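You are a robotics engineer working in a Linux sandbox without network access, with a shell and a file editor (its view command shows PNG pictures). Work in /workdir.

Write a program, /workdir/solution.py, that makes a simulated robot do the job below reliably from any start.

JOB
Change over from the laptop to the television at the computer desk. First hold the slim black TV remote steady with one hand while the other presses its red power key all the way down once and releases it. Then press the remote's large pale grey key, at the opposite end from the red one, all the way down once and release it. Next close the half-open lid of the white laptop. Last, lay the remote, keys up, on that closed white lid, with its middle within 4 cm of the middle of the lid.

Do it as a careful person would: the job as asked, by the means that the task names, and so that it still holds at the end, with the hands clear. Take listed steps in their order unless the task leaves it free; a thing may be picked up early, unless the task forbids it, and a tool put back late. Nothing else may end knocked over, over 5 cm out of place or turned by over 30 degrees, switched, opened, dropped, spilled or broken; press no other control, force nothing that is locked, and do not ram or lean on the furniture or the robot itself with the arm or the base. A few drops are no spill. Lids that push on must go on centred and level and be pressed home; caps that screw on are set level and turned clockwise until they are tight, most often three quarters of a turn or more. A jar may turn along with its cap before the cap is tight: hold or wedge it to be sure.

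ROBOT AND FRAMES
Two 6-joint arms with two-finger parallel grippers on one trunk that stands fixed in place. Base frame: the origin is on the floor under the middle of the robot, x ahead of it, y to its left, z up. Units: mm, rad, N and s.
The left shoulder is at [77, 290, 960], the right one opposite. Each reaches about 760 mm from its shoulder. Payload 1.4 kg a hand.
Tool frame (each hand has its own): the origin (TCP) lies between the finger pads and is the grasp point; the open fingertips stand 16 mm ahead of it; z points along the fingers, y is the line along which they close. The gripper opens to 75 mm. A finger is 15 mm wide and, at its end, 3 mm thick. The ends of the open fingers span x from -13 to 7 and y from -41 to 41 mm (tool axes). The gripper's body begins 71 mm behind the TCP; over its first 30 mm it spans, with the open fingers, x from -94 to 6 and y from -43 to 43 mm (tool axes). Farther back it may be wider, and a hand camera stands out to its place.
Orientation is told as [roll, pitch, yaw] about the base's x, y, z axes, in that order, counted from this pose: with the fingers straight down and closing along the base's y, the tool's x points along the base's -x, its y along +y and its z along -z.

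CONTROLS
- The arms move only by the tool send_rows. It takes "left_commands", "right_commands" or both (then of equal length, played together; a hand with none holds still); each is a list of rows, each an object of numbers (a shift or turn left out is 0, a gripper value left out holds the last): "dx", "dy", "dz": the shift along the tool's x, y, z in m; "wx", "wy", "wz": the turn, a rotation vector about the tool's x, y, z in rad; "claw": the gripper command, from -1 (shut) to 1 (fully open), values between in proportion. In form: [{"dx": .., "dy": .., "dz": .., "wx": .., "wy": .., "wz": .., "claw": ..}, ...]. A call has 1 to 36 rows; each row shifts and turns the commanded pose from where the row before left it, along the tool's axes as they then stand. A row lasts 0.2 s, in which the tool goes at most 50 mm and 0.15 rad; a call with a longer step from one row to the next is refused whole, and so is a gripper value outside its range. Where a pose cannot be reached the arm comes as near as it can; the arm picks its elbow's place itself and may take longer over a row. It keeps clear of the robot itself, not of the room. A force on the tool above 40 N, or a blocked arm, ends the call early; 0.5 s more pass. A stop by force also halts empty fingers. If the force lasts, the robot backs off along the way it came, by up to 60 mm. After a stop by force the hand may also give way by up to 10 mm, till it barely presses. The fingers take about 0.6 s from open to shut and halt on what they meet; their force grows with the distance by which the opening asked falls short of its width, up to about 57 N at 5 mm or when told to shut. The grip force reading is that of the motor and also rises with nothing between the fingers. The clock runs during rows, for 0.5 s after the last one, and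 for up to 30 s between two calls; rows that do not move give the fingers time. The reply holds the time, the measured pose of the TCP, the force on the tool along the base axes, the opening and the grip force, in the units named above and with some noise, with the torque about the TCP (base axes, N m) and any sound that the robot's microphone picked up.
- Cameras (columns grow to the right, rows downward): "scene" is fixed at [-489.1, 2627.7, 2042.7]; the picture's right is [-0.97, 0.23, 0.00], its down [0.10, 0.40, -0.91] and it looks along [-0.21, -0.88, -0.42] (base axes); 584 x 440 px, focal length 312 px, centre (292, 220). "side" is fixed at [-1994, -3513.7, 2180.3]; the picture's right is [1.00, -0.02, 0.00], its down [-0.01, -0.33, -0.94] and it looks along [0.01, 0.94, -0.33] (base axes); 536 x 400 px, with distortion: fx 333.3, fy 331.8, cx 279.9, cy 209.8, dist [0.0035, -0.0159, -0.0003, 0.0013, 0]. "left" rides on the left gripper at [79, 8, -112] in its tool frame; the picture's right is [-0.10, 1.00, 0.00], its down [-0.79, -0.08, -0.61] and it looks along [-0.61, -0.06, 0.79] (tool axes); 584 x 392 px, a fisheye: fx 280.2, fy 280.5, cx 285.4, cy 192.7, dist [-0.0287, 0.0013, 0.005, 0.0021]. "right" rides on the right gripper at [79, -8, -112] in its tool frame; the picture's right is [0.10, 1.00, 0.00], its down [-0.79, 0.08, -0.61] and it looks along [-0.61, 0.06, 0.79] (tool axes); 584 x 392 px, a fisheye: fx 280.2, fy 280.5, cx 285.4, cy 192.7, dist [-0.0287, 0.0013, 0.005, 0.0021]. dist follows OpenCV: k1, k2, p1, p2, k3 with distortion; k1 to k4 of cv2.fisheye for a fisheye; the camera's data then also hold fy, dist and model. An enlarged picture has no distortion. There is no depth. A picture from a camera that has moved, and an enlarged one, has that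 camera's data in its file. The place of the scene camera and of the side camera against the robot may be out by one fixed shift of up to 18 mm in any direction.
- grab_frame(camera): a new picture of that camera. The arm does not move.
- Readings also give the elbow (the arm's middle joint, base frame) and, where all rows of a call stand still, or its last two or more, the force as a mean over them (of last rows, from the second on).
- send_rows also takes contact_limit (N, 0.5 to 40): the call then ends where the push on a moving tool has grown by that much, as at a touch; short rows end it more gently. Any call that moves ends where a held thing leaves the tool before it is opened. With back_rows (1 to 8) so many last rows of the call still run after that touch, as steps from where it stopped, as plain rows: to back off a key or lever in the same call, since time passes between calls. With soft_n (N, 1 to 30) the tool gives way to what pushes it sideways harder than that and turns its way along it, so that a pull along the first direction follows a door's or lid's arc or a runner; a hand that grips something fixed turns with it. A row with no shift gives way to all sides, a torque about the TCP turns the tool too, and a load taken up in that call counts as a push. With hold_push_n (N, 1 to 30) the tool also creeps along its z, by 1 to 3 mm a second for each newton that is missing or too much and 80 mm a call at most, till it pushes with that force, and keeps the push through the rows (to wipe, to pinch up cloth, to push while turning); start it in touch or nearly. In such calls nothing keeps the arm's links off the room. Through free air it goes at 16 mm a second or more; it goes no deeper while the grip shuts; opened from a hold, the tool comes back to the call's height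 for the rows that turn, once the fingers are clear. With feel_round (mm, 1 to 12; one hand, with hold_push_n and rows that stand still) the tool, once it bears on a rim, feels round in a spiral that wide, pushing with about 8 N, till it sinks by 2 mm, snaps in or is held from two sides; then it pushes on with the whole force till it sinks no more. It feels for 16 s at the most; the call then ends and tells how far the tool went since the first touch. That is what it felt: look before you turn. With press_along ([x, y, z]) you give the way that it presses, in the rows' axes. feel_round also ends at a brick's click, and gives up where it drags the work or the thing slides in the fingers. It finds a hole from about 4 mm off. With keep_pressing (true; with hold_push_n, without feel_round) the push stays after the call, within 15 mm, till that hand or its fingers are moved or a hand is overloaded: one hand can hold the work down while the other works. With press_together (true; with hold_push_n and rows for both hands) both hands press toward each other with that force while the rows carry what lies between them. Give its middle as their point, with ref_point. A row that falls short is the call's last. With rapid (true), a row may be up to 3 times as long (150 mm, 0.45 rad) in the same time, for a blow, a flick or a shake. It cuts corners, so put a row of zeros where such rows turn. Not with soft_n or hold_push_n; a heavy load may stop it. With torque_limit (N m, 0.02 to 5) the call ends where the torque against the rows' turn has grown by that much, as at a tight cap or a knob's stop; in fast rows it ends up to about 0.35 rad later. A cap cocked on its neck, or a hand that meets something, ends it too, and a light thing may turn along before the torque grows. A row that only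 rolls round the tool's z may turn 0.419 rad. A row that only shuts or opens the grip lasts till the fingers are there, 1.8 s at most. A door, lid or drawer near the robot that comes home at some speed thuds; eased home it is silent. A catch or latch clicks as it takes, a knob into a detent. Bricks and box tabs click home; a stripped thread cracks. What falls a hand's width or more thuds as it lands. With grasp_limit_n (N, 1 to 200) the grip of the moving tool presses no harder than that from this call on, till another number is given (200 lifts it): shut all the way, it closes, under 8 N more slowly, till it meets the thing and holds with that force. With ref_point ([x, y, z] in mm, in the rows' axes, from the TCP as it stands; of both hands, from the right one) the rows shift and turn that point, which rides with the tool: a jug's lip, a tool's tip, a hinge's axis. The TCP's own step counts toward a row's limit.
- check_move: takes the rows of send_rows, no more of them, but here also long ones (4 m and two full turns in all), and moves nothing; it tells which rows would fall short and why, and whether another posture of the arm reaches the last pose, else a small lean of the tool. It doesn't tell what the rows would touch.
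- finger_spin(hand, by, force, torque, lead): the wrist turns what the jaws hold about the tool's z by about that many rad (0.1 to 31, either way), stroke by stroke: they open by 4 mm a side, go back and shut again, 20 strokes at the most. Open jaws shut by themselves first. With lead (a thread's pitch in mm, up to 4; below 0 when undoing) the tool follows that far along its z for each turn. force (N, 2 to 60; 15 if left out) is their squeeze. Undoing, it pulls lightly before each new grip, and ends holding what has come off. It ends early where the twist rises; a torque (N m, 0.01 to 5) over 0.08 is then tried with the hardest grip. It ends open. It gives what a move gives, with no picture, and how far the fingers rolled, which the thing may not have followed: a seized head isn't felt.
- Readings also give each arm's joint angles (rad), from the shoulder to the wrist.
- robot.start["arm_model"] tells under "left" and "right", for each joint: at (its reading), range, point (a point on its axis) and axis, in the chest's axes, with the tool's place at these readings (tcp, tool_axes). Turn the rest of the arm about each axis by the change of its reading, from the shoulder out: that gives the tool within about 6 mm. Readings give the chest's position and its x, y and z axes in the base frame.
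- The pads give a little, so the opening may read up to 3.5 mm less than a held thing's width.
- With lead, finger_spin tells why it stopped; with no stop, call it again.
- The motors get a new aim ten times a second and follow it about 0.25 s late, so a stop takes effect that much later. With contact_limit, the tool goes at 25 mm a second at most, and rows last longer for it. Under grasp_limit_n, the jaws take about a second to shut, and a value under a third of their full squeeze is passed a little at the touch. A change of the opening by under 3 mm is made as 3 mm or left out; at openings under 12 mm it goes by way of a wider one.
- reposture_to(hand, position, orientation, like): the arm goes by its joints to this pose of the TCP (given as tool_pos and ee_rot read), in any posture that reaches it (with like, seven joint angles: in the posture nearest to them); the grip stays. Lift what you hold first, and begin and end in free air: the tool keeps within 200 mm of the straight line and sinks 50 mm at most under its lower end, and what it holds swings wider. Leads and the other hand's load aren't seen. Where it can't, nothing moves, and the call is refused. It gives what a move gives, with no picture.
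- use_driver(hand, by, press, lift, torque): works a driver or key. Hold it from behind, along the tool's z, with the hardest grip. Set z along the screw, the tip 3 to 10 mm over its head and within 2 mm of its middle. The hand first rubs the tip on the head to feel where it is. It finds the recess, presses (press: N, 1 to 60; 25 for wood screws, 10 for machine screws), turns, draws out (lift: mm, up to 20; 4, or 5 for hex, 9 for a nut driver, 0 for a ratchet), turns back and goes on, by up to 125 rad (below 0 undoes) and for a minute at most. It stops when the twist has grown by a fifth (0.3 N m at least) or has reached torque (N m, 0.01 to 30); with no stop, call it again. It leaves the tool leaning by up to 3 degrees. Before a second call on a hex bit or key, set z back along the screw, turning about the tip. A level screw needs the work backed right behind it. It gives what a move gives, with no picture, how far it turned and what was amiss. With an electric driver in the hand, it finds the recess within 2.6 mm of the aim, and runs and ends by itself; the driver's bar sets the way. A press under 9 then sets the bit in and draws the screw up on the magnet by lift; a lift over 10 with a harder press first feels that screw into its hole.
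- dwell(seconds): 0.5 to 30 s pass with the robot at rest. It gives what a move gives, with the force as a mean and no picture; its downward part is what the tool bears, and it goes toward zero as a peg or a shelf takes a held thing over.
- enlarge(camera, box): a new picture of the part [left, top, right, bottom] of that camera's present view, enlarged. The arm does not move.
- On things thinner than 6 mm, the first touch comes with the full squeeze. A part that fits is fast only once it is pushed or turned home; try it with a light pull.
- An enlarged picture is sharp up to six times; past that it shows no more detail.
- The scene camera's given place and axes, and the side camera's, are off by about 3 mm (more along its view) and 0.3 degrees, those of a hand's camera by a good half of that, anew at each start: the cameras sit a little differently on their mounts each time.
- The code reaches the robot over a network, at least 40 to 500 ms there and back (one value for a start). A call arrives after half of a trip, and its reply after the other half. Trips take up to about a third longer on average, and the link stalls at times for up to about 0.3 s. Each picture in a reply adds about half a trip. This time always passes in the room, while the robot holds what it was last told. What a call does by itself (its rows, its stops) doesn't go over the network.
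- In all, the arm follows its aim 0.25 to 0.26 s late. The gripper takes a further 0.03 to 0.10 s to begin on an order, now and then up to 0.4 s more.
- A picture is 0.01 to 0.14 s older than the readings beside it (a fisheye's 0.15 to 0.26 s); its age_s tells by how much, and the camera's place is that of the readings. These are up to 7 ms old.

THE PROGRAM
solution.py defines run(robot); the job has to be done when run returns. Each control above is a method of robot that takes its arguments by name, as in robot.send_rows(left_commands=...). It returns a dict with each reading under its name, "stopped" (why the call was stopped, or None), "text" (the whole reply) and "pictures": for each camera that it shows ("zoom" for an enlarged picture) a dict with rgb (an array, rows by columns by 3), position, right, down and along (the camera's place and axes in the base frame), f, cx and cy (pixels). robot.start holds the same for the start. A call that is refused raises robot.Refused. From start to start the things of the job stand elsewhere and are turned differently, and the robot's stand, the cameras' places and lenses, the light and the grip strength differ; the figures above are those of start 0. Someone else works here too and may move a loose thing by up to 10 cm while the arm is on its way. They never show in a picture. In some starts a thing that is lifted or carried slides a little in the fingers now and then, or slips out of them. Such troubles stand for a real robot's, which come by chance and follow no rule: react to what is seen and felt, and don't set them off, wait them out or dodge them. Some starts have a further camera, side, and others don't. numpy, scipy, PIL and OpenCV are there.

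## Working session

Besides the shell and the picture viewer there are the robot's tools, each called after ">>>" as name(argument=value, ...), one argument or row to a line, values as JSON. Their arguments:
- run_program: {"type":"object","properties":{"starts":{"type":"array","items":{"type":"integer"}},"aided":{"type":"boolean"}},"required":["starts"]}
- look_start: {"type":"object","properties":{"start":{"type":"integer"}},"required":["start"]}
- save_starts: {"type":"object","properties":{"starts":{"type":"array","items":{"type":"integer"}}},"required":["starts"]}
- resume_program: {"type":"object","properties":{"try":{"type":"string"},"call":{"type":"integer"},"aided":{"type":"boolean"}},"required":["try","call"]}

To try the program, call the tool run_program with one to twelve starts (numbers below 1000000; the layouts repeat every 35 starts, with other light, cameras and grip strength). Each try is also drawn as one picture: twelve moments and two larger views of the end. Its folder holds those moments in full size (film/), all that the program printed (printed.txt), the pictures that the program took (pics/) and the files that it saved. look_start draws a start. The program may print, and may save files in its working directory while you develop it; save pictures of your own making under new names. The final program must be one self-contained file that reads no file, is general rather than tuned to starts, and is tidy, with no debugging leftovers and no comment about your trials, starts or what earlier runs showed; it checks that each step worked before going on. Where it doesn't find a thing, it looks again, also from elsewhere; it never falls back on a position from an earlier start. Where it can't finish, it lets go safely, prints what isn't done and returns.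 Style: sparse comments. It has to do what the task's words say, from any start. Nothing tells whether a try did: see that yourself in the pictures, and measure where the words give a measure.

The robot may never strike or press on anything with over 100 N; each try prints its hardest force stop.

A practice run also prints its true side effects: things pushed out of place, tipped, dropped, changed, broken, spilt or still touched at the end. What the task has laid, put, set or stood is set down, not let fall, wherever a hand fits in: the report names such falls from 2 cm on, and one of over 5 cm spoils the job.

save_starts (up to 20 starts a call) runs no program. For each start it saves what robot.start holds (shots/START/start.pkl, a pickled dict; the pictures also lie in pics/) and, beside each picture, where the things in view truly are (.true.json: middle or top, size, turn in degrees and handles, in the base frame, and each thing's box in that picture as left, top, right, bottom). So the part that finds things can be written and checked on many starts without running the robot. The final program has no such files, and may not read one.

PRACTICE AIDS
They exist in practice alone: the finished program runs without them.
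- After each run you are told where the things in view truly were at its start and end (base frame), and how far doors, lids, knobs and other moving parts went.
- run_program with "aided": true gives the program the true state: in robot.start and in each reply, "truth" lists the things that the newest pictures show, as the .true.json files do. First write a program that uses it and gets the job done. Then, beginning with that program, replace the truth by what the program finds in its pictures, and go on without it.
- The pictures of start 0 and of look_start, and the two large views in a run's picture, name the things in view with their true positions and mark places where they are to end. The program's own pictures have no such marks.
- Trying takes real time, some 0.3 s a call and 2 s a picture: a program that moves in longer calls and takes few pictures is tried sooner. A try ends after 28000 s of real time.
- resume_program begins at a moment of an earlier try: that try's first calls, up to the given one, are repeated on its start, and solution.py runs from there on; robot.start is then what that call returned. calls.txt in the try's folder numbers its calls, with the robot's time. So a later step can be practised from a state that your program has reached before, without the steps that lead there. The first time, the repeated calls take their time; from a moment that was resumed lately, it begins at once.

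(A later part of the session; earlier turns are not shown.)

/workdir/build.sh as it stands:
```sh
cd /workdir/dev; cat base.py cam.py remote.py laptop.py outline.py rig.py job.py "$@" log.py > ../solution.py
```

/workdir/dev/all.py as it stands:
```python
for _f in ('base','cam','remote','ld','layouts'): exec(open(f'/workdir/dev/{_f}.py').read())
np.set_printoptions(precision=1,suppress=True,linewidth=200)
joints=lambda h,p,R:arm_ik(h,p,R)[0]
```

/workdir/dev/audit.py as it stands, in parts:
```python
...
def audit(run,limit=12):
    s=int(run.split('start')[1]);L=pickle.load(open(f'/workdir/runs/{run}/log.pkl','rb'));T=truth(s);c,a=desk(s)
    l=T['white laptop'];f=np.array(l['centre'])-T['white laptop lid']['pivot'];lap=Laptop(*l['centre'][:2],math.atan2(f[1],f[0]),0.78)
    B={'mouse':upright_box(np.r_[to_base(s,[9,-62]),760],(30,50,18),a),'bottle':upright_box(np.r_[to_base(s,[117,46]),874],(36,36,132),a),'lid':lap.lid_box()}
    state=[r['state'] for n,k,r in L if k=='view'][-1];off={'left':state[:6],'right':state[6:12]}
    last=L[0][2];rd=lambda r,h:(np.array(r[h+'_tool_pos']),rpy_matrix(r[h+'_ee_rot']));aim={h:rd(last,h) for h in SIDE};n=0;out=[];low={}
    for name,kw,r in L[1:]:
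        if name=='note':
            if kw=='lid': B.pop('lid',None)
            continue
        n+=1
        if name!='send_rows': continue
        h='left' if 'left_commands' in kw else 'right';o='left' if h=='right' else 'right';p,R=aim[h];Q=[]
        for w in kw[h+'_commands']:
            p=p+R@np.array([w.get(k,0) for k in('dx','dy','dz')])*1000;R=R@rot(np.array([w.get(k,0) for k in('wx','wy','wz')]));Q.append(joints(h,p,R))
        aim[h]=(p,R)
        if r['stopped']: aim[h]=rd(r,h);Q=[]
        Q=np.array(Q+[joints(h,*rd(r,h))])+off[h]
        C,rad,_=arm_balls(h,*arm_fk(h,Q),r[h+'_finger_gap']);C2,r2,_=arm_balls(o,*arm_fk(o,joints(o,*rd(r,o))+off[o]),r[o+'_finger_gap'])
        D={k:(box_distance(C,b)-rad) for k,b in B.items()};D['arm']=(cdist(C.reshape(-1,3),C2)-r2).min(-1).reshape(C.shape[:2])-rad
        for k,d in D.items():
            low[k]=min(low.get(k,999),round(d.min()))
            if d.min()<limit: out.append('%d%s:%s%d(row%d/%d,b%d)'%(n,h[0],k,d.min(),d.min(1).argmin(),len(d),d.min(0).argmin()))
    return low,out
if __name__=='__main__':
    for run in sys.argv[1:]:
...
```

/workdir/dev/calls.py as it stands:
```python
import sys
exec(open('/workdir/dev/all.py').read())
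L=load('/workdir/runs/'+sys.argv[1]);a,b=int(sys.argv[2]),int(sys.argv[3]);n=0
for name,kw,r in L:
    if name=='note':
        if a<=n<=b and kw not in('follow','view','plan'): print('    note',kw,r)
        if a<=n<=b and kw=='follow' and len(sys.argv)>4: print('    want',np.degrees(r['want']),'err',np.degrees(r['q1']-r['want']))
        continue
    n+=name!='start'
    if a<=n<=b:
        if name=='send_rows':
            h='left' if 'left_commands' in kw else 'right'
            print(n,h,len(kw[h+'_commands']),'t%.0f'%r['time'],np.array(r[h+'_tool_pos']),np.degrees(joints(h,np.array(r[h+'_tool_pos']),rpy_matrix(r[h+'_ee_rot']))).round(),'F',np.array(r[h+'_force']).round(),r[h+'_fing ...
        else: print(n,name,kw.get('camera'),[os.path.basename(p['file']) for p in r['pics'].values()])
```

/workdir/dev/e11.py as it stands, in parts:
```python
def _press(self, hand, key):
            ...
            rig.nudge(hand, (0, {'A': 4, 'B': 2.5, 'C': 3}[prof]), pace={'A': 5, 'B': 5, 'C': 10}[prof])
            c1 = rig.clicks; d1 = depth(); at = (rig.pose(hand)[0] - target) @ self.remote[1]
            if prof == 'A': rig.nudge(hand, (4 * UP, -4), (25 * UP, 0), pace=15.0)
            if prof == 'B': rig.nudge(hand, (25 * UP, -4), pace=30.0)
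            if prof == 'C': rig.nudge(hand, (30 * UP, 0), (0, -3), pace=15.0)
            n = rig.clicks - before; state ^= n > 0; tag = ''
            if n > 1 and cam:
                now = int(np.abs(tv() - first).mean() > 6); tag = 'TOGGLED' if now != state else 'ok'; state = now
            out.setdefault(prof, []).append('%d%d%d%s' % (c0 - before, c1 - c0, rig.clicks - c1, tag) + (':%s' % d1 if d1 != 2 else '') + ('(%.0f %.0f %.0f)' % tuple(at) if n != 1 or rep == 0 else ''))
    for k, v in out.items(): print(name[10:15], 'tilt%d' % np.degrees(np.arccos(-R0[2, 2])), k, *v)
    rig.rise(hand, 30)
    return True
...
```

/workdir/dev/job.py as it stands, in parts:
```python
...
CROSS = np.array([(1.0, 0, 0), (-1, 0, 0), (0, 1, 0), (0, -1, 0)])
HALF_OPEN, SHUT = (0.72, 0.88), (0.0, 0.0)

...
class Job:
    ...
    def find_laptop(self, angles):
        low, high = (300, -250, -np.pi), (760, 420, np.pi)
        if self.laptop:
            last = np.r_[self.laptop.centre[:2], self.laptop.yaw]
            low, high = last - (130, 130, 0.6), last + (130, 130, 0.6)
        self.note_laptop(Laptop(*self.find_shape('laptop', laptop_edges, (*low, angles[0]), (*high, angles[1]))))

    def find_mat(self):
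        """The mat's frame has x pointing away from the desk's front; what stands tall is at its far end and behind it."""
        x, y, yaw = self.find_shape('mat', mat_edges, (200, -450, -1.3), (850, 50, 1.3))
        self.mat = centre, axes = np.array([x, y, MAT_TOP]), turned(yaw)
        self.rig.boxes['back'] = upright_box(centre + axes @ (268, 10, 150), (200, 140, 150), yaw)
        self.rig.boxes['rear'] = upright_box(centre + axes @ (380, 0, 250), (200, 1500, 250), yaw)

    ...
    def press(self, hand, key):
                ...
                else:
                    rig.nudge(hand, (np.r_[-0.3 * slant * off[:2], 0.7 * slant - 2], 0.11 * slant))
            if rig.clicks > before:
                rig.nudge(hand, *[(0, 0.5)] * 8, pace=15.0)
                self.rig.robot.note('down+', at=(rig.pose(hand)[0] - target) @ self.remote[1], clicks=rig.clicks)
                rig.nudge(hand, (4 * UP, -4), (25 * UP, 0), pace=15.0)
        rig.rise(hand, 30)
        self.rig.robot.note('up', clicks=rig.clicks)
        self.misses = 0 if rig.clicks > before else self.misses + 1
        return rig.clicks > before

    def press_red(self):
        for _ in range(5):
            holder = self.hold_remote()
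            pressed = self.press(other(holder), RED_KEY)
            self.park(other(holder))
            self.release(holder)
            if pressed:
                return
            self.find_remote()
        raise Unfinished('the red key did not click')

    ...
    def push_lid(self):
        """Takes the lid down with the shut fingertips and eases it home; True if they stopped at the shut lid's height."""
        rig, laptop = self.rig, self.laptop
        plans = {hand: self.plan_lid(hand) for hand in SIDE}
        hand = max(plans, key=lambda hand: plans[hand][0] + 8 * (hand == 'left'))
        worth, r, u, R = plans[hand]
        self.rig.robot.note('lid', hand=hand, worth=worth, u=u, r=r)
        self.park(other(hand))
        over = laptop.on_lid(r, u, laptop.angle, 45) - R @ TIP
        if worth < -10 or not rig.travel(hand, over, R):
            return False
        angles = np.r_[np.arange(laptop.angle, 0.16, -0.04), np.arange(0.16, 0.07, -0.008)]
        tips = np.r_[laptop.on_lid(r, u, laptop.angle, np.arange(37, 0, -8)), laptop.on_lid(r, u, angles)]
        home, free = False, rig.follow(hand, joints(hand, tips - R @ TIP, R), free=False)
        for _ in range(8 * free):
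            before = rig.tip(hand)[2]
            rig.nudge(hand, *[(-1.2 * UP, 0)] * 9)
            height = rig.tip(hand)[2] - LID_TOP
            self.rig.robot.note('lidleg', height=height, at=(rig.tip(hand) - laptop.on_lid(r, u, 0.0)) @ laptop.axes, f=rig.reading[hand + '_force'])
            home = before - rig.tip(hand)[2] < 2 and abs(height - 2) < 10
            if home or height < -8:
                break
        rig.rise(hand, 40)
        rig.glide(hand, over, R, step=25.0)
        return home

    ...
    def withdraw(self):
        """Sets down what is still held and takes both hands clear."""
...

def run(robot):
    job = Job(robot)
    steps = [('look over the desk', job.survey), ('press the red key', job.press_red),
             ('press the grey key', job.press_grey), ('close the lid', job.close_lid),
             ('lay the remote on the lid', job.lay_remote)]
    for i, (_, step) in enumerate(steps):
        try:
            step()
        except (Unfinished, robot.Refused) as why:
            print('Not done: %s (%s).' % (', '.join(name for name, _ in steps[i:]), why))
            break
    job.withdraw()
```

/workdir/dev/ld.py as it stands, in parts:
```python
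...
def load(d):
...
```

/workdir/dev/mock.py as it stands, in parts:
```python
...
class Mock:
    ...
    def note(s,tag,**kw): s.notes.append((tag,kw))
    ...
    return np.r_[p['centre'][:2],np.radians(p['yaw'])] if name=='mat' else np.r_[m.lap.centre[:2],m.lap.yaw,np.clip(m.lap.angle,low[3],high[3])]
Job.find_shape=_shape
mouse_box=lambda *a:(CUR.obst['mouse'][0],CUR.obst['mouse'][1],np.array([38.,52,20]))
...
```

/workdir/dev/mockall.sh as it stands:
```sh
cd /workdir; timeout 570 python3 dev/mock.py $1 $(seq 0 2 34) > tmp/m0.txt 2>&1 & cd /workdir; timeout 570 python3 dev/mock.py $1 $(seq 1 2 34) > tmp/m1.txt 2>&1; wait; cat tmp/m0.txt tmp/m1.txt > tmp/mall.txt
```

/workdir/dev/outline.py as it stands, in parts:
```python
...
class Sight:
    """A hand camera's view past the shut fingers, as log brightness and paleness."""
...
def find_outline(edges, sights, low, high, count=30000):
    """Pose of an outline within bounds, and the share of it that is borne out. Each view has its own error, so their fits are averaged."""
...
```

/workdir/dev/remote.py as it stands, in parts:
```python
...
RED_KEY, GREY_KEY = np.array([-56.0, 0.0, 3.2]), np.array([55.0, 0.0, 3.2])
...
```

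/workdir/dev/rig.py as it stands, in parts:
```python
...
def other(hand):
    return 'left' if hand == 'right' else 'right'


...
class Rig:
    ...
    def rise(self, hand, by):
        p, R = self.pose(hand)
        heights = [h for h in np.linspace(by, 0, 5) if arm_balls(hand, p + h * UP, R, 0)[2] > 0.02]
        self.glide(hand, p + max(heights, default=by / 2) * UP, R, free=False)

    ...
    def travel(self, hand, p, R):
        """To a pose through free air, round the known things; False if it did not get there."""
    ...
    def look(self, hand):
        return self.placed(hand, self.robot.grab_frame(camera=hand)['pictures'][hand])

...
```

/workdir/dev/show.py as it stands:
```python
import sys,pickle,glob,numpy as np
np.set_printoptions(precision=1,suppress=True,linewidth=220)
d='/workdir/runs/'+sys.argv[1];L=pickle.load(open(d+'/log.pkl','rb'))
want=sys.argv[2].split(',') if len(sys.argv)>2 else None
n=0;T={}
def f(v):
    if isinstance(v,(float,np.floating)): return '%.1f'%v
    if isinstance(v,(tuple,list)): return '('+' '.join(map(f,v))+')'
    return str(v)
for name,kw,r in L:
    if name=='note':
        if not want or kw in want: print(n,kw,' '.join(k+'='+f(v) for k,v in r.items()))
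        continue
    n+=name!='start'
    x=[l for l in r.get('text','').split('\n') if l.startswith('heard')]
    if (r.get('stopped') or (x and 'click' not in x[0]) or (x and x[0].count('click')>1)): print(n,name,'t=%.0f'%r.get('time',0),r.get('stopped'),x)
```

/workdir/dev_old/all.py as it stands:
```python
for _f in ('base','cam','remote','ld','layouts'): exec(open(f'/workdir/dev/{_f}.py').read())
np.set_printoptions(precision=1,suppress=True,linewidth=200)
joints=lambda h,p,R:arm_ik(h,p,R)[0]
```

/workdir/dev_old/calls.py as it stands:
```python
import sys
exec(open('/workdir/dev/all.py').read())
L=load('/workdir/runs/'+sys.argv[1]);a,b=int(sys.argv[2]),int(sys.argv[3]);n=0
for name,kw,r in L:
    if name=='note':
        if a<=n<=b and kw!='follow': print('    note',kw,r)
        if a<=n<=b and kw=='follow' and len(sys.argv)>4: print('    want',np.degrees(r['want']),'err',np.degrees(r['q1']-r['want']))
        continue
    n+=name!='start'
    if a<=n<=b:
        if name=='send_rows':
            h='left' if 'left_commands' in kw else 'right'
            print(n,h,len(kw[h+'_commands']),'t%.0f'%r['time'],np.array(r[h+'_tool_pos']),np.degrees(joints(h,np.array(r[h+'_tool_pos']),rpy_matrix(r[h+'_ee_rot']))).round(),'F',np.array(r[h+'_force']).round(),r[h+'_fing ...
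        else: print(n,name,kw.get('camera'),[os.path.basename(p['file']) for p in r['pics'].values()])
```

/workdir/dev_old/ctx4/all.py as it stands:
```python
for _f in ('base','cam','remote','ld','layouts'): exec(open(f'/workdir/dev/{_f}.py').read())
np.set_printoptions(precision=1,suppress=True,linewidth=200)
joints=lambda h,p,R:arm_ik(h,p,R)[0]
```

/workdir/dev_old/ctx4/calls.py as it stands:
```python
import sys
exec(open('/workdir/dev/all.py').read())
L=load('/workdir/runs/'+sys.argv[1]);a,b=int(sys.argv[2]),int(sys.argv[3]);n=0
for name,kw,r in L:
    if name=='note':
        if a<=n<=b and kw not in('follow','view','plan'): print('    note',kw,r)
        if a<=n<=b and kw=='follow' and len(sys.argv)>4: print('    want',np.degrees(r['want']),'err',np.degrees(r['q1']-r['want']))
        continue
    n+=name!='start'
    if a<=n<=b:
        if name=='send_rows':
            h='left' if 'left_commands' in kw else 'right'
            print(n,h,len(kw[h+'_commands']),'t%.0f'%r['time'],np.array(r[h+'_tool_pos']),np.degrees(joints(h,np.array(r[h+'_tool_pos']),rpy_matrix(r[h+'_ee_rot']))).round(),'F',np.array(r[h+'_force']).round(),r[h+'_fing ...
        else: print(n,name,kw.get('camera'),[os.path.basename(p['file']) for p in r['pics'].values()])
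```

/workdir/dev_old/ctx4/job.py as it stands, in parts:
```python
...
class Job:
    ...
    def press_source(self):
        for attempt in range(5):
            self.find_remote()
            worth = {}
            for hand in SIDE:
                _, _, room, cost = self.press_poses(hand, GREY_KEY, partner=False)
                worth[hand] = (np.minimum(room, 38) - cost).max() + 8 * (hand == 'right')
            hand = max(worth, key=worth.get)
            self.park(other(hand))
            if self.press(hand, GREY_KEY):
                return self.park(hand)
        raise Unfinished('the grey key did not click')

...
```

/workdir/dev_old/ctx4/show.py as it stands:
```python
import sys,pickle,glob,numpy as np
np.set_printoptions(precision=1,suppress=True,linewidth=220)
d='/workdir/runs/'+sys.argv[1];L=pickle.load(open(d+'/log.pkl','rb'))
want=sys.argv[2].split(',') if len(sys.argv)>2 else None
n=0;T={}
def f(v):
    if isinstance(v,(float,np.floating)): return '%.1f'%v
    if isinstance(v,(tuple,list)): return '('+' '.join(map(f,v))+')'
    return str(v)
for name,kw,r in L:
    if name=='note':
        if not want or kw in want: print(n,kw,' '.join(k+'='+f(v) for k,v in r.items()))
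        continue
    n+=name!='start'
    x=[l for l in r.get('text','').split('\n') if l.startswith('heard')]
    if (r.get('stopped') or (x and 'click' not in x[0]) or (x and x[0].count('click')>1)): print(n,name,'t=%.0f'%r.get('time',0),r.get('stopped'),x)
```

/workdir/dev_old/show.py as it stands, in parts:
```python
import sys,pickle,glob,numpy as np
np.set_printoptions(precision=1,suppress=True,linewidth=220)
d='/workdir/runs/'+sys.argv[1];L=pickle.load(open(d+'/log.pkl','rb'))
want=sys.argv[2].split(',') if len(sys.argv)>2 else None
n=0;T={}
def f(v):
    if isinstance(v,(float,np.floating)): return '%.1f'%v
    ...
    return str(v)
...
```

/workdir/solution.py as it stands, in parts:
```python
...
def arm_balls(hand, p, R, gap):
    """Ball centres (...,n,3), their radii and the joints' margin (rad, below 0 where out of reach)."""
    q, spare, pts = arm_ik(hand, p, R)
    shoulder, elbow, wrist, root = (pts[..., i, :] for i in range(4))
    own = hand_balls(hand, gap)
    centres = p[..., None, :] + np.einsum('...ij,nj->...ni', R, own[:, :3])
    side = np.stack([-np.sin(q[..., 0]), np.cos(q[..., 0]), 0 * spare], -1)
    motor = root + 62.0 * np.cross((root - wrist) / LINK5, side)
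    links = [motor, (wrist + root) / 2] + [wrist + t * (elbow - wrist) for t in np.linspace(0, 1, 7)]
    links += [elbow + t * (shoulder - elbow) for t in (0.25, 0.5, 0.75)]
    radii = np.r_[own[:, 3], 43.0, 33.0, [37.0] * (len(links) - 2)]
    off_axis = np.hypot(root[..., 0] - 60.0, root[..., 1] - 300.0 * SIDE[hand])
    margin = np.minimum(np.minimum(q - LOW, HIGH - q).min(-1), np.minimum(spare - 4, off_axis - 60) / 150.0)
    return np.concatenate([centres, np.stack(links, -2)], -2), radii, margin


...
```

>>> run_program(
  starts=[70,72,76,78,79,84],
)

```text
start 70: the program ran to its end; ended at 266 s after 150 calls; force stops 0; side effects: none; picture: runs/028_start70/film.png
truly, at the start (base frame, mm): tv remote middle [459.0, -150.0, 751.0], turned 53.0 degrees; badge press middle [-4030.0, -210.0, 895.0], turned 90.0 degrees; tv remote power key middle [414.0, -116.0, 760.0], slid to -0.0 (shut 0.0, open 2.0); tv remote source key middle [503.0, -183.0, 760.0], slid to -0.0 (shut 0.0, open 2.0); white laptop lid middle [516.0, 92.0, 823.0], turned to 44.7 degrees (shut 0.0, open 110.0); white laptop middle [485.0, 94.0, 745.0], turned -84.0 degrees; earbud case middle [510.0, 390.0, 760.0], turned -70.0 degrees; cracker middle [564.0, 400.0, 765.0], turned -74.0 degrees; cracker tray middle [563.0, 405.0, 752.0], turned -78.0 degrees
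truly, at the end (base frame, mm): tv remote middle [486.0, 89.0, 765.0], turned -90.0 degrees; badge press middle [-4030.0, -210.0, 895.0], turned 90.0 degrees; tv remote power key middle [542.0, 89.0, 775.0], slid to -0.0 (shut 0.0, open 2.0); tv remote source key middle [431.0, 89.0, 775.0], slid to -0.0 (shut 0.0, open 2.0); white laptop lid middle [486.0, 89.0, 754.0], turned to -0.0 degrees (shut 0.0, open 110.0); white laptop middle [485.0, 94.0, 745.0], turned -84.0 degrees; earbud case middle [510.0, 390.0, 760.0], turned -70.0 degrees; cracker middle [564.0, 400.0, 765.0], turned -74.0 degrees; cracker middle [564.0, 400.0, 757.0], turned -76.0 degrees; cracker middle [564.0, 400.0, 748.0], turned -78.0 degrees; cracker tray middle [563.0, 405.0, 752.0], turned -78.0 degrees
truly, parts that move: tv remote power key slides from 0 (shut) to 2 (open) mm: -0 at the start, -0 to 2 on the way, -0 at the end; tv remote source key slides from 0 (shut) to 2 (open) mm: -0 at the start, -0 to 2 on the way, -0 at the end; white laptop lid turns from 0 (shut) to 110 (open) degrees: 44.7 at the start, -0 to 44.7 on the way, -0 at the end; monitor power key slides from 0 (shut) to 2 (open) mm: -0 at the start, -0 to -0 on the way, -0 at the end

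start 72: the program ran to its end; ended at 278 s after 161 calls; force stops 0; side effects: none; picture: runs/028_start72/film.png
truly, at the start (base frame, mm): tv remote middle [608.0, -164.0, 751.0], turned 56.0 degrees; badge press middle [-4030.0, -210.0, 895.0], turned 90.0 degrees; white laptop lid middle [571.0, 119.0, 823.0], turned to 44.7 degrees (shut 0.0, open 110.0); white laptop middle [540.0, 121.0, 745.0], turned -85.0 degrees; grey mouse pad middle [621.0, -238.0, 741.0], turned -3.0 degrees; computer mouse middle [630.0, -300.0, 760.0], turned 0.0 degrees
truly, at the end (base frame, mm): tv remote middle [540.0, 119.0, 765.0], turned 142.0 degrees; badge press middle [-4030.0, -210.0, 895.0], turned 90.0 degrees; tv remote power key middle [505.0, 75.0, 775.0], slid to -0.0 (shut 0.0, open 2.0); tv remote source key middle [573.0, 163.0, 775.0], slid to -0.0 (shut 0.0, open 2.0); white laptop lid middle [541.0, 116.0, 754.0], turned to -0.0 degrees (shut 0.0, open 110.0); white laptop middle [540.0, 121.0, 745.0], turned -84.0 degrees; earbud case middle [510.0, 390.0, 760.0], turned -70.0 degrees; cracker middle [564.0, 400.0, 765.0], turned -74.0 degrees; cracker middle [564.0, 400.0, 757.0], turned -76.0 degrees; cracker middle [564.0, 400.0, 748.0], turned -78.0 degrees; cracker tray middle [563.0, 405.0, 752.0], turned -78.0 degrees
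truly, parts that move: white laptop lid turns from 0 (shut) to 110 (open) degrees: 44.7 at the start, -0 to 44.7 on the way, -0 at the end; tv remote power key slides from 0 (shut) to 2 (open) mm: -0 at the start, -0 to 2 on the way, -0 at the end; tv remote source key slides from 0 (shut) to 2 (open) mm: -0 at the start, -0 to 2 on the way, -0 at the end; monitor power key slides from 0 (shut) to 2 (open) mm: -0 at the start, -0 to -0 on the way, -0 at the end

start 76: the program ran to its end; ended at 316 s after 178 calls; force stops 0; side effects: none; picture: runs/028_start76/film.png
truly, at the start (base frame, mm): tv remote middle [588.0, -196.0, 751.0], turned 94.0 degrees; badge press middle [-4030.0, -260.0, 895.0], turned 90.0 degrees; white laptop lid middle [493.0, 77.0, 823.0], turned to 44.7 degrees (shut 0.0, open 110.0); white laptop middle [520.0, 62.0, 745.0], turned 69.0 degrees; earbud case middle [510.0, 340.0, 760.0], turned -70.0 degrees
truly, at the end (base frame, mm): tv remote middle [519.0, 65.0, 765.0], turned -93.0 degrees; badge press middle [-4030.0, -260.0, 895.0], turned 90.0 degrees; tv remote power key middle [575.0, 62.0, 775.0], slid to -0.0 (shut 0.0, open 2.0); tv remote source key middle [464.0, 68.0, 775.0], slid to -0.0 (shut 0.0, open 2.0); white laptop lid middle [521.0, 67.0, 754.0], turned to -0.0 degrees (shut 0.0, open 110.0); white laptop middle [520.0, 62.0, 745.0], turned 69.0 degrees; earbud case middle [510.0, 340.0, 760.0], turned -70.0 degrees; cracker middle [564.0, 350.0, 765.0], turned -74.0 degrees; cracker middle [564.0, 350.0, 757.0], turned -76.0 degrees; cracker middle [564.0, 350.0, 748.0], turned -78.0 degrees; cracker tray middle [563.0, 355.0, 752.0], turned -78.0 degrees; cracker middle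 [539.0, 467.0, 754.0], turned -78.0 degrees
truly, parts that move: white laptop lid turns from 0 (shut) to 110 (open) degrees: 44.7 at the start, -0 to 44.7 on the way, -0 at the end; tv remote power key slides from 0 (shut) to 2 (open) mm: -0 at the start, -0 to 2 on the way, -0 at the end; tv remote source key slides from 0 (shut) to 2 (open) mm: -0 at the start, -0 to 2 on the way, -0 at the end; monitor power key slides from 0 (shut) to 2 (open) mm: -0 at the start, -0 to -0 on the way, -0 at the end

start 78: the program ran to its end; ended at 274 s after 146 calls; force stops 0; side effects: none; picture: runs/028_start78/film.png
truly, at the start (base frame, mm): tv remote middle [296.0, -87.0, 751.0], turned 18.0 degrees; badge press middle [-2963.0, 3090.0, 895.0], turned 45.0 degrees; tv remote power key middle [279.0, -34.0, 760.0], slid to -0.0 (shut 0.0, open 2.0); tv remote source key middle [313.0, -139.0, 760.0], slid to -0.0 (shut 0.0, open 2.0); white laptop lid middle [483.0, 159.0, 823.0], turned to 44.7 degrees (shut 0.0, open 110.0); white laptop middle [499.0, 132.0, 745.0], turned 39.0 degrees; black bottle cap middle [421.0, -269.0, 981.0], turned -45.0 degrees; clear sports bottle middle [421.0, -269.0, 856.0], turned -45.0 degrees; grey mouse pad middle [306.0, -218.0, 741.0], turned -48.0 degrees; computer mouse middle [269.0, -269.0, 760.0], turned -45.0 degrees; black charger middle [496.0, -298.0, 756.0], turned -35.0 degrees; tied charging lead middle [591.0, -308.0, 751.0], turned 41.0 degrees; small grey cup middle [491.0, -421.0, 765.0], turned -45.0 degrees; monitor middle [740.0, -121.0, 943.0], turned -133.0 degrees
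truly, at the end (base frame, mm): tv remote middle [492.0, 142.0, 765.0], turned -2.0 degrees; badge press middle [-2963.0, 3090.0, 895.0], turned 45.0 degrees; tv remote power key middle [494.0, 198.0, 775.0], slid to -0.0 (shut 0.0, open 2.0); tv remote source key middle [490.0, 87.0, 775.0], slid to -0.0 (shut 0.0, open 2.0); white laptop lid middle [502.0, 136.0, 754.0], turned to -0.0 degrees (shut 0.0, open 110.0); white laptop middle [499.0, 132.0, 745.0], turned 39.0 degrees; black bottle cap middle [422.0, -268.0, 981.0], turned -45.0 degrees; clear sports bottle middle [422.0, -268.0, 856.0], turned -45.0 degrees; computer mouse middle [269.0, -268.0, 760.0], turned -45.0 degrees; grey mouse pad middle [307.0, -218.0, 741.0], turned -48.0 degrees; black charger middle [497.0, -298.0, 756.0], turned -35.0 degrees; small grey cup middle [491.0, -421.0, 765.0], turned -45.0 degrees; crumpled tissue middle [290.0, -597.0, 746.0], its own corners [[189.0, -529.0, 744.0], [252.0, -709.0, 740.0], [393.0, -662.0, 742.0], [327.0, -484.0, 750.0]], 97% lying open
truly, parts that move: tv remote power key slides from 0 (shut) to 2 (open) mm: -0 at the start, -0 to 2 on the way, -0 at the end; tv remote source key slides from 0 (shut) to 2 (open) mm: -0 at the start, -0 to 2 on the way, -0 at the end; white laptop lid turns from 0 (shut) to 110 (open) degrees: 44.7 at the start, -0 to 44.7 on the way, -0 at the end; monitor power key slides from 0 (shut) to 2 (open) mm: -0 at the start, -0 to -0 on the way, -0 at the end

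start 79: the program ran to its end; ended at 339 s after 181 calls; force stops 0; side effects: none; picture: runs/028_start79/film.png
truly, at the start (base frame, mm): tv remote middle [611.0, -117.0, 751.0], turned 36.0 degrees; badge press middle [-3930.0, -60.0, 895.0], turned 90.0 degrees; white laptop lid middle [613.0, 227.0, 823.0], turned to 44.7 degrees (shut 0.0, open 110.0); white laptop middle [612.0, 196.0, 745.0], turned 7.0 degrees
truly, at the end (base frame, mm): tv remote middle [613.0, 188.0, 765.0], turned 13.0 degrees; badge press middle [-3930.0, -60.0, 895.0], turned 90.0 degrees; tv remote power key middle [600.0, 243.0, 775.0], slid to -0.0 (shut 0.0, open 2.0); tv remote source key middle [625.0, 134.0, 775.0], slid to -0.0 (shut 0.0, open 2.0); white laptop lid middle [617.0, 197.0, 754.0], turned to -0.0 degrees (shut 0.0, open 110.0); white laptop middle [612.0, 196.0, 745.0], turned 8.0 degrees
truly, parts that move: white laptop lid turns from 0 (shut) to 110 (open) degrees: 44.7 at the start, -0 to 44.7 on the way, -0 at the end; tv remote power key slides from 0 (shut) to 2 (open) mm: -0 at the start, -0 to 2 on the way, -0 at the end; tv remote source key slides from 0 (shut) to 2 (open) mm: -0 at the start, -0 to 2 on the way, -0 at the end

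start 84: the program ran to its end; ended at 283 s after 166 calls; force stops 0; side effects: none; picture: runs/028_start84/film.png
truly, at the start (base frame, mm): tv remote middle [381.0, -207.0, 751.0], turned 72.0 degrees; badge press middle [-2893.0, 3018.0, 895.0], turned 45.0 degrees; tv remote power key middle [328.0, -189.0, 760.0], slid to -0.0 (shut 0.0, open 2.0); tv remote source key middle [433.0, -224.0, 760.0], slid to -0.0 (shut 0.0, open 2.0); white laptop lid middle [573.0, 13.0, 823.0], turned to 44.7 degrees (shut 0.0, open 110.0); white laptop middle [593.0, 36.0, 745.0], turned 148.0 degrees; black bottle cap middle [492.0, -339.0, 981.0], turned -45.0 degrees; grey mouse pad middle [377.0, -289.0, 741.0], turned -47.0 degrees; clear sports bottle middle [492.0, -339.0, 856.0], turned -45.0 degrees; computer mouse middle [340.0, -339.0, 760.0], turned -45.0 degrees; black charger middle [567.0, -369.0, 756.0], turned -35.0 degrees
truly, at the end (base frame, mm): tv remote middle [592.0, 37.0, 765.0], turned -161.0 degrees; badge press middle [-2893.0, 3018.0, 895.0], turned 45.0 degrees; tv remote power key middle [610.0, -16.0, 775.0], slid to -0.0 (shut 0.0, open 2.0); tv remote source key middle [574.0, 89.0, 775.0], slid to -0.0 (shut 0.0, open 2.0); white laptop lid middle [589.0, 39.0, 754.0], turned to -0.0 degrees (shut 0.0, open 110.0); white laptop middle [593.0, 36.0, 745.0], turned 148.0 degrees; black bottle cap middle [492.0, -339.0, 981.0], turned -45.0 degrees; clear sports bottle middle [492.0, -339.0, 856.0], turned -45.0 degrees; computer mouse middle [340.0, -339.0, 760.0], turned -45.0 degrees; grey mouse pad middle [377.0, -289.0, 741.0], turned -47.0 degrees; black charger middle [567.0, -369.0, 756.0], turned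 -35.0 degrees
truly, parts that move: tv remote power key slides from 0 (shut) to 2 (open) mm: -0 at the start, -0 to 2 on the way, -0 at the end; tv remote source key slides from 0 (shut) to 2 (open) mm: -0 at the start, -0 to 2 on the way, -0 at the end; white laptop lid turns from 0 (shut) to 110 (open) degrees: 44.7 at the start, -0 to 44.7 on the way, -0 at the end; monitor power key slides from 0 (shut) to 2 (open) mm: -0 at the start, -0 to -0 on the way, -0 at the end
```

```bash
cd /workdir && cp solution.py dev_old/solution_028.py; cat > dev/rep.py <<'E'
"""Compact report of runs: clicks per press, sounds, stops, plans, least room."""
import sys,glob
src=open('/workdir/dev/audit.py').read();exec(src[:src.index("if __name__")])
for pat in sys.argv[1:]:
  for d in sorted(glob.glob('/workdir/runs/'+pat+'*')):
    run=d.split('/')[-1];L=pickle.load(open(d+'/log.pkl','rb'));o=[];n=0;c=0
    for name,kw,r in L:
        if name=='note':
            if kw=='plan': o.append('P%s%d%d'%(r['plan'][0][0],bool(r['plan'][2]),r['plan'][3]))
            if kw=='press': o.append('key%d@%d/%d'%(r['room'],r['tilt'],r['reach']))
            if kw=='down+': o.append('(%.0f %.0f %.0f)'%tuple(r['at']))
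            if kw=='up': o.append('x%d'%(r['clicks']-c));c=r['clicks']
            if kw=='lid': o.append('lid'+r['hand'][0])
            if kw=='lay': o.append('lay'+(r['hand'] or '-')[0])
            if kw=='off': o.append('off%d'%r['off'])
            if kw=='spot' and r['pose'] is None: o.append('?')
            if kw=='shape' and r['share']<62: o.append('%s%d%%'%(r['name'],r['share']))
            continue
        n+=name!='start';t=r.get('text','')
        if r.get('stopped'): o.append('[%d STOP %s]'%(n,r['stopped'][:40]))
        o+=['[%d %s]'%(n,l[7:]) for l in t.split('\n') if l.startswith('heard') and 'click' not in l]
        if 'out of reach' in t: o.append('[%d reach]'%n)
    low,out=audit(run);print(run,*o,'|',' '.join('%s%d'%(k[0],v) for k,v in low.items()),*out[:4],open(d+'/printed.txt').read().strip())
E
python3 dev/rep.py 028
```

```text
028_start70 Pr10 Pl01 ? key36@8/454 (0 2 -2) x1 key44@8/398 (-0 -1 -2) x1 lidl off306 layr off8 | m24 b57 l31 a38 
028_start72 ? ? ? Pr10 Pl01 ? key31@7/394 (-1 0 1) x1 key44@8/430 (-1 -1 -1) x1 lidl off320 layr off4 | m77 b50 l13 a33 
028_start76 ? ? ? Pr10 Pr10 Pl01 ? key36@8/458 (0 0 -2) x1 key35@8/399 (1 -1 -2) x1 lidl off334 layr off2 | m21 b30 l8 a28 73l:lid8(row32/37,b0) 
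028_start78 Pr10 Pr01 key35@17/390 (-0 -0 -1) x1 key31@8/231 (-1 0 -3) x1 lidl ? off354 layl off11 | m22 b62 l33 a33 
028_start79 ? ? Pl10 Pr01 Pr11 key30@17/568 (1 1 -8) x1 key45@8/517 (0 -0 -4) x1 lidl off255 layl off257 layl ? ? ? off9 | m78 b160 l18 a30 
028_start84 Pr10 Pr10 Pl01 ? key30@8/222 (-1 0 -2) x1 ? key47@8/326 (-0 0 -4) x1 lidl ? off359 layl off5 | m7 b22 l50 a28 34r:mouse7(row3/6,b5) 
```

View /workdir/runs/028_start70/film.png

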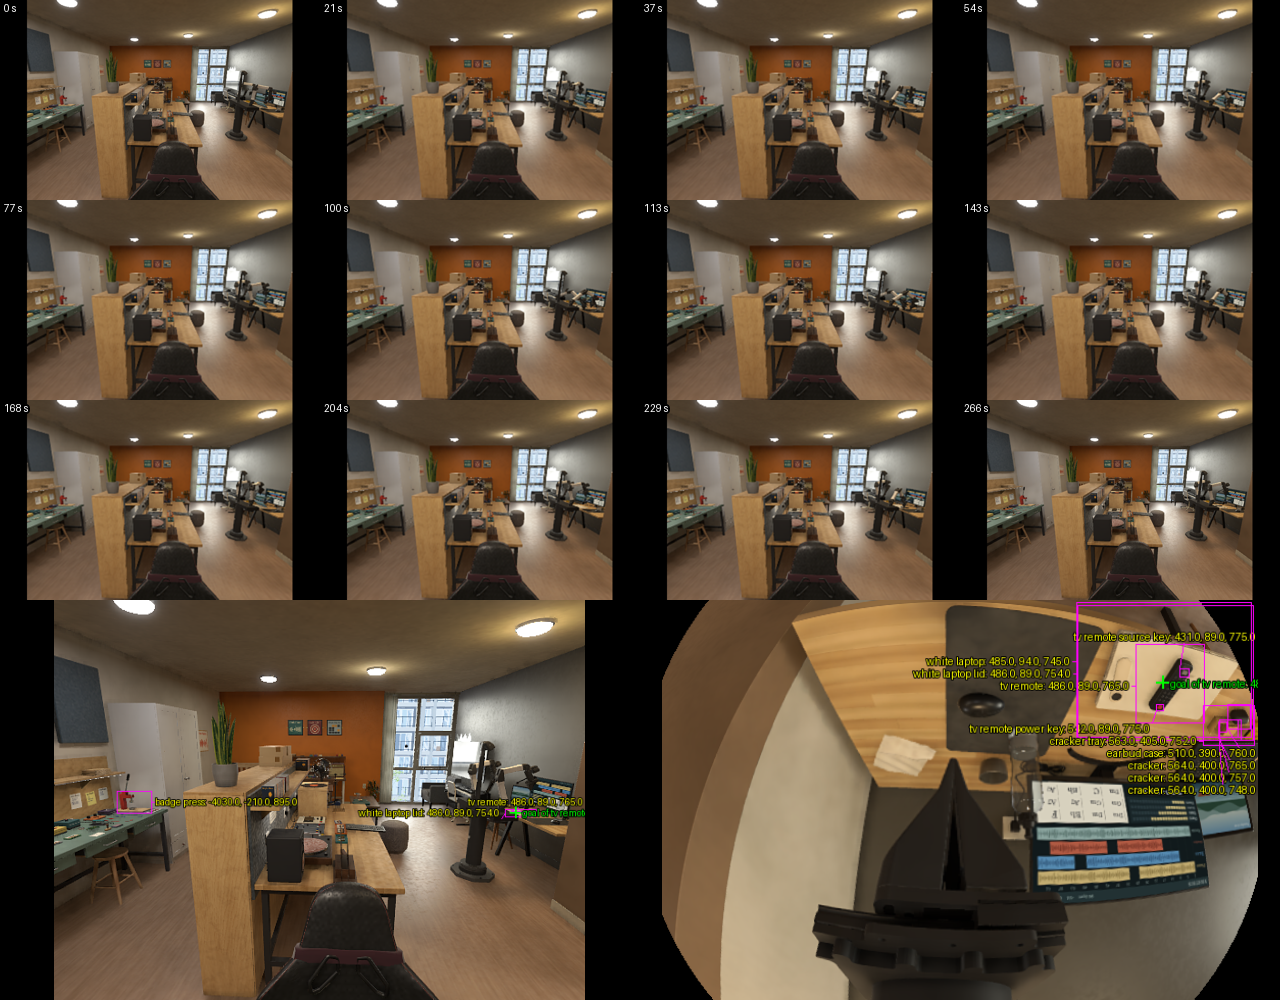

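```bash
cd /workdir && ls runs/028_start79 | head; head -c 600 runs/028_start79/calls.txt; echo; python3 dev/show.py 028_start79 plan,lay,off,set,lidleg | cut -c1-170; grep -c heard runs/028_start79/calls.txt
```

```text
calls.txt
film
film.png
log.pkl
pics
printed.txt
solution.py
1 1.7 s send_rows
2 2.0 s grab_frame
3 2.5 s enlarge
4 4.8 s send_rows
5 5.1 s grab_frame
6 5.5 s enlarge
7 6.0 s enlarge
8 9.0 s send_rows
9 11.8 s send_rows
10 12.2 s grab_frame
11 12.7 s enlarge
12 13.6 s grab_frame
13 14.1 s enlarge
14 16.2 s send_rows
15 17.8 s send_rows
16 18.1 s grab_frame
17 18.5 s grab_frame
18 20.6 s send_rows
19 22.3 s send_rows
20 22.6 s grab_frame
21 23.0 s grab_frame
22 28.1 s send_rows
23 28.4 s enlarge
24 29.1 s grab_frame
25 37.3 s send_rows
26 44.3 s send_rows
27 46.1 s send_rows
28 46.4 s enlarge
29 48.7 s send_rows
30 49.9 s send_rows
31 51.2 s send_rows
32
24 plan score=45.3 plan=(left ([-55.7   0.   -0.8] [[-0.7  0.   0.7]
 [ 0.   1.   0. ]
 [-0.7  0.  -0.7]]) ([540.6 -99.  760. ] -0.6) False)
45 set at=[ 0.7 -0.5 -1.2] push=1.2
46 set at=[ 0.6 -0.5 -1.5] push=2.4
51 plan score=54.0 plan=(right ([39.5  0.   0.7] [[-0.9  0.  -0.3]
 [ 0.   1.   0. ]
 [ 0.3  0.  -0.9]]) None True)
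58 plan score=46.1 plan=(right ([39.5  0.   0.7] [[-0.9  0.  -0.3]
 [ 0.   1.   0. ]
 [ 0.3  0.  -0.9]]) ([541.7 -59.  760. ] -0.0) True)
74 set at=[ 0.3 -1.6  2.3] push=1.2
134 lidleg height=15.1 at=[-2.   5.4 15.1] f=(-2.2 1.2 2.8)
135 lidleg height=3.9 at=[-1.6  5.6  3.9] f=(0.4 -1.1 2.4)
136 lidleg height=-0.7 at=[-1.7  5.7 -0.7] f=(-0.2 0.6 5.4)
137 lidleg height=-1.1 at=[-1.3  6.3 -1.1] f=(-4.8 2.3 8.4)
144 off off=255.2 up=100.0
144 lay hand=left worth=41.7 short=0 turn=0.2 grip=[-35.7   0.   -0.8]
147 off off=257.6 up=100.0
147 lay hand=left worth=40.2 short=0 turn=0.2 grip=[-55.7   0.   -0.8]
168 set at=[ 2.2 -2.1  5.7] push=1.2
179 off off=9.8 up=100.0
0
```

```bash
cd /workdir && python3 dev/calls.py 028_start79 51 59 | cut -c1-200; python3 dev/calls.py 028_start79 142 150 | cut -c1-200;  python3 dev/calls.py 028_start79 168 180 | cut -c1-160
```

```text
51 enlarge left ['063_zoom.png']
    note spot {'hand': 'left', 'pose': (array([ 542.4, -103.8,  760.3]), array([[ 0.,  1., -0.],
       [-1.,  0.,  0.],
       [ 0.,  0.,  1.]]))}
52 left 36 t88 [ 313.   180.9 1090. ] [-11.  -9.  91.  73. -24.  -2.] F [ 5. -1.  4.] 60.5  
53 left 10 t91 [ 303.1  325.9 1115. ] [  7. -14.  87.  79.  -1.  -3.] F [ 1. -1. -3.] 60.5  
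54 right 31 t98 [ 553.8 -122.9  833.9] [ 9. 57. 61. 55. 21. 92.] F [-12.  -2.   0.] 0.0  
55 right 3 t100 [ 553.3 -122.9  832.1] [ 9. 57. 61. 55. 20. 92.] F [-2. -1. -1.] 59.8  
56 enlarge right ['070_zoom.png']
    note spot {'hand': 'right', 'pose': (array([ 570.9, -154.7,  758.7]), array([[ 0.,  1., -0.],
       [-1.,  0.,  0.],
       [ 0.,  0.,  1.]]))}
57 right 6 t102 [ 551.7 -123.8  900.3] [ 9. 53. 51. 68. 21. 92.] F [ 1.  1. -2.] 59.8  
58 enlarge right ['072_zoom.png']
    note spot {'hand': 'right', 'pose': (array([ 572.4, -156.7,  762.3]), array([[ 0.,  1., -0.],
       [-1.,  0., -0.],
       [-0.,  0.,  1.]]))}
59 right 7 t108 [ 586.1 -176.8  837.1] [ 3. 67. 40. 67. 21. 85.] F [-11.  -0.  -2.] 59.8  
142 grab_frame left ['171_left.png']
143 grab_frame right ['172_right.png']
    note shape {'name': 'laptop', 'pose': array([607.8, 177.1,  -1.5,   0. ]), 'share': np.float64(88.43790699295482)}
144 enlarge right ['173_zoom.png']
    note spot {'hand': 'right', 'pose': (array([545. , -72.6, 758.5]), array([[-0.,  1.,  0.],
       [-1., -0.,  0.],
       [ 0., -0.,  1.]]))}
    note off {'off': np.float64(255.24239333158454), 'up': np.float64(99.99692938382178)}
    note lay {'hand': 'left', 'worth': np.float64(41.72222019807063), 'short': 0, 'turn': np.float64(0.20943951023931956), 'grip': array([-35.7,   0. ,  -0.8])}
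145 right 13 t273 [ 317.1 -323.  1105.4] [ -5. -18.  93.  71.   2.  -7.] F [2. 2. 3.] 0.0  
146 left 4 t274 [ 308.1  189.5 1134.2] [-24.  -3.  71.  88.   5. -20.] F [-2.  2. -4.] 0.0  
147 enlarge right ['177_zoom.png']
    note spot {'hand': 'right', 'pose': (array([542.8, -74.3, 755.5]), array([[-0.,  1.,  0.],
       [-1., -0.,  0.],
       [ 0., -0.,  1.]]))}
    note off {'off': np.float64(257.5947785107996), 'up': np.float64(99.9935266956367)}
    note lay {'hand': 'left', 'worth': np.float64(40.18848069473646), 'short': 0, 'turn': np.float64(0.20943951023931956), 'grip': array([-55.7,   0. ,  -0.8])}
148 left 31 t282 [553.6  -2.8 835.9] [-24.  67.  39.  53. -40.  56.] F [-2.  0.  1.] 0.0  
149 left 3 t284 [553.9  -3.5 834.8] [-24.  67.  39.  52. -40.  56.] F [ 2. -1.  1.] 60.3  
150 enlarge left ['181_zoom.png']
    note spot {'hand': 'left', 'pose': (array([548.9, -65.5, 756.3]), array([[-0.,  1., -0.],
       [-1., -0.,  0.],
       [ 0.,  0.,  1.]]))}
168 left 3 t308 [598.4 247.4 786.5] [  3.  67.  49.  55. -44.  75.] F [0. 1. 3.] 39.4  
    note set {'at': array([ 2.2, -2.1,  5.7]), 'push': 1.2}
169 left 3 t310 [599.6 245.7 785.7] [  3.  68.  47.  55. -45.  75.] F [-8. -1.  2.] 39.4  
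170 enlarge left ['202_zoom.png']
    note spot {'hand': 'left', 'pose': None}
171 left 3 t312 [598.8 246.6 782.9] [  4.  69.  47.  56. -45.  75.] F [-7. -2.  1.] 60.5  
172 left 6 t314 [604.2 246.9 856.2] [  3.  66.  34.  69. -44.  75.] F [ 3.  2. -1.] 60.5  
173 left 36 t322 [ 309.4  180.7 1098.1] [-25.  -6.  84.  79.   4. -21.] F [ 4. -0.  5.] 60.5  
174 left 1 t323 [ 309.4  180.7 1098. ] [-25.  -6.  84.  79.   4. -21.] F [ 2. -1.  3.] 60.5  
175 left 3 t325 [ 308.3  181.3 1097.6] [-25.  -7.  84.  79.   5. -20.] F [2. 0. 2.] 0.0  
176 right 13 t328 [ 312.3 -173.4 1092.6] [29. -9. 89. 73. -6. 11.] F [-1. -2. -2.] 0.0  
177 grab_frame left ['210_left.png']
178 grab_frame right ['211_right.png']
    note shape {'name': 'laptop', 'pose': array([607.6, 180.3,  -1.5,   0. ]), 'share': np.float64(88.85733603573766)}
179 enlarge right ['212_zoom.png']
    note spot {'hand': 'right', 'pose': (array([611.6, 171. , 771.8]), array([[ 0.2,  1. ,  0. ],
       [-1. ,  0.2,  0. ],
       [-0. , -0. ,  1. ]]))}
    note off {'off': np.float64(9.773927960891331), 'up': np.float64(99.99855966228058)}
180 left 16 t335 [ 310.2  327.7 1110.3] [  8. -15.  89.  76.  -2.  -3.] F [ 1. -2. -0.] 0.0  
```

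```bash
cd /workdir && python3 - <<'E'
s=open('dev/job.py').read()
def rep(a,b):
    global s
    assert s.count(a)==1,a
    s=s.replace(a,b)
rep("HALF_OPEN, SHUT = (0.72, 0.88), (0.0, 0.0)","HALF_OPEN, AJAR, SHUT = (0.72, 0.88), (0.3, 1.2), (0.0, 0.0)")
rep('''    def find_mat(self):
''','''    def laptop_moved(self, hand):
        """Whether the hand's camera clearly shows the laptop at another place."""
        last, span = np.r_[self.laptop.centre[:2], self.laptop.yaw, self.laptop.angle], np.array([130, 130, 0.6, 0.05])
        pose, share = find_outline(laptop_edges, [Sight(self.rig.look(hand))], last - span, last + span)
        self.rig.robot.note('moved', far=np.linalg.norm((pose - last)[:2]), share=100 * share)
        return share > 0.65 and np.linalg.norm((pose - last)[:2]) > 40

    def find_mat(self):
''')
rep("""        if worth < -10 or not rig.travel(hand, over, R):
            return False
""","""        if worth < -10 or not rig.travel(hand, over, R):
            return False
        if self.misses < 2 and self.laptop_moved(other(hand)):
            rig.rise(hand, 80)
            return False
""")
rep("""        for _ in range(5):
            self.find_laptop(HALF_OPEN)
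""","""        for attempt in range(5):
            self.find_laptop(AJAR if attempt else HALF_OPEN)
""")
rep("""        self.misses = 0 if rig.clicks > before else self.misses + 1
""","""        if rig.clicks > before + 1:
            print('The %s key bounced: it clicked %d times.' % ('red' if key is RED_KEY else 'grey', rig.clicks - before))
        self.misses = 0 if rig.clicks > before else self.misses + 1
""")
a=s.index("def run(robot):")
s=s[:a]+'''def run(robot):
    job = Job(robot)
    steps = [('look over the desk', job.survey), ('press the red key', job.press_red),
             ('press the grey key', job.press_grey), ('close the lid', job.close_lid),
             ('lay the remote on the lid', job.lay_remote)]
    try:
        while steps:
            steps[0][1]()
            del steps[0]
    except (Unfinished, robot.Refused, ValueError) as why:
        print('Not done: %s (%s).' % (', '.join(name for name, _ in steps), why))
    try:
        job.withdraw()
    except robot.Refused as why:
        print('Not done: take the hands clear (%s).' % why)
'''
open('dev/job.py','w').write(s)
s=open('dev/mock.py').read()
rep("Job.find_shape=_shape","Job.find_shape=_shape;Job.laptop_moved=lambda *a:False")
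open('dev/mock.py','w').write(s)
s=open('dev/rep.py').read()
rep("            if kw=='lay'","            if kw=='moved': o.append('mv%d/%d%%'%(r['far'],r['share']))\n            if kw=='lay'")
open('dev/rep.py','w').write(s)
E
python3 dev/mock.py 0 4 | cut -c1-200; bash build.sh; sed -i 's/timeout 570/timeout 1500/g' dev/mockall.sh; (bash dev/mockall.sh 100; cp tmp/mall.txt tmp/mall100.txt; bash dev/mockall.sh 200; cp tmp/mall.txt tmp/mall200.txt) > /dev/null 2>&1 &
```

```text
4 off 3 r/r1 g/r0  plan 59r10 70l01 pr 31@8/391 44@8/431 lid [('l', 32)] lay [('l', 56, 0)] m53 b112 a33 j4 w119 l16 r46 96 33 11s
```

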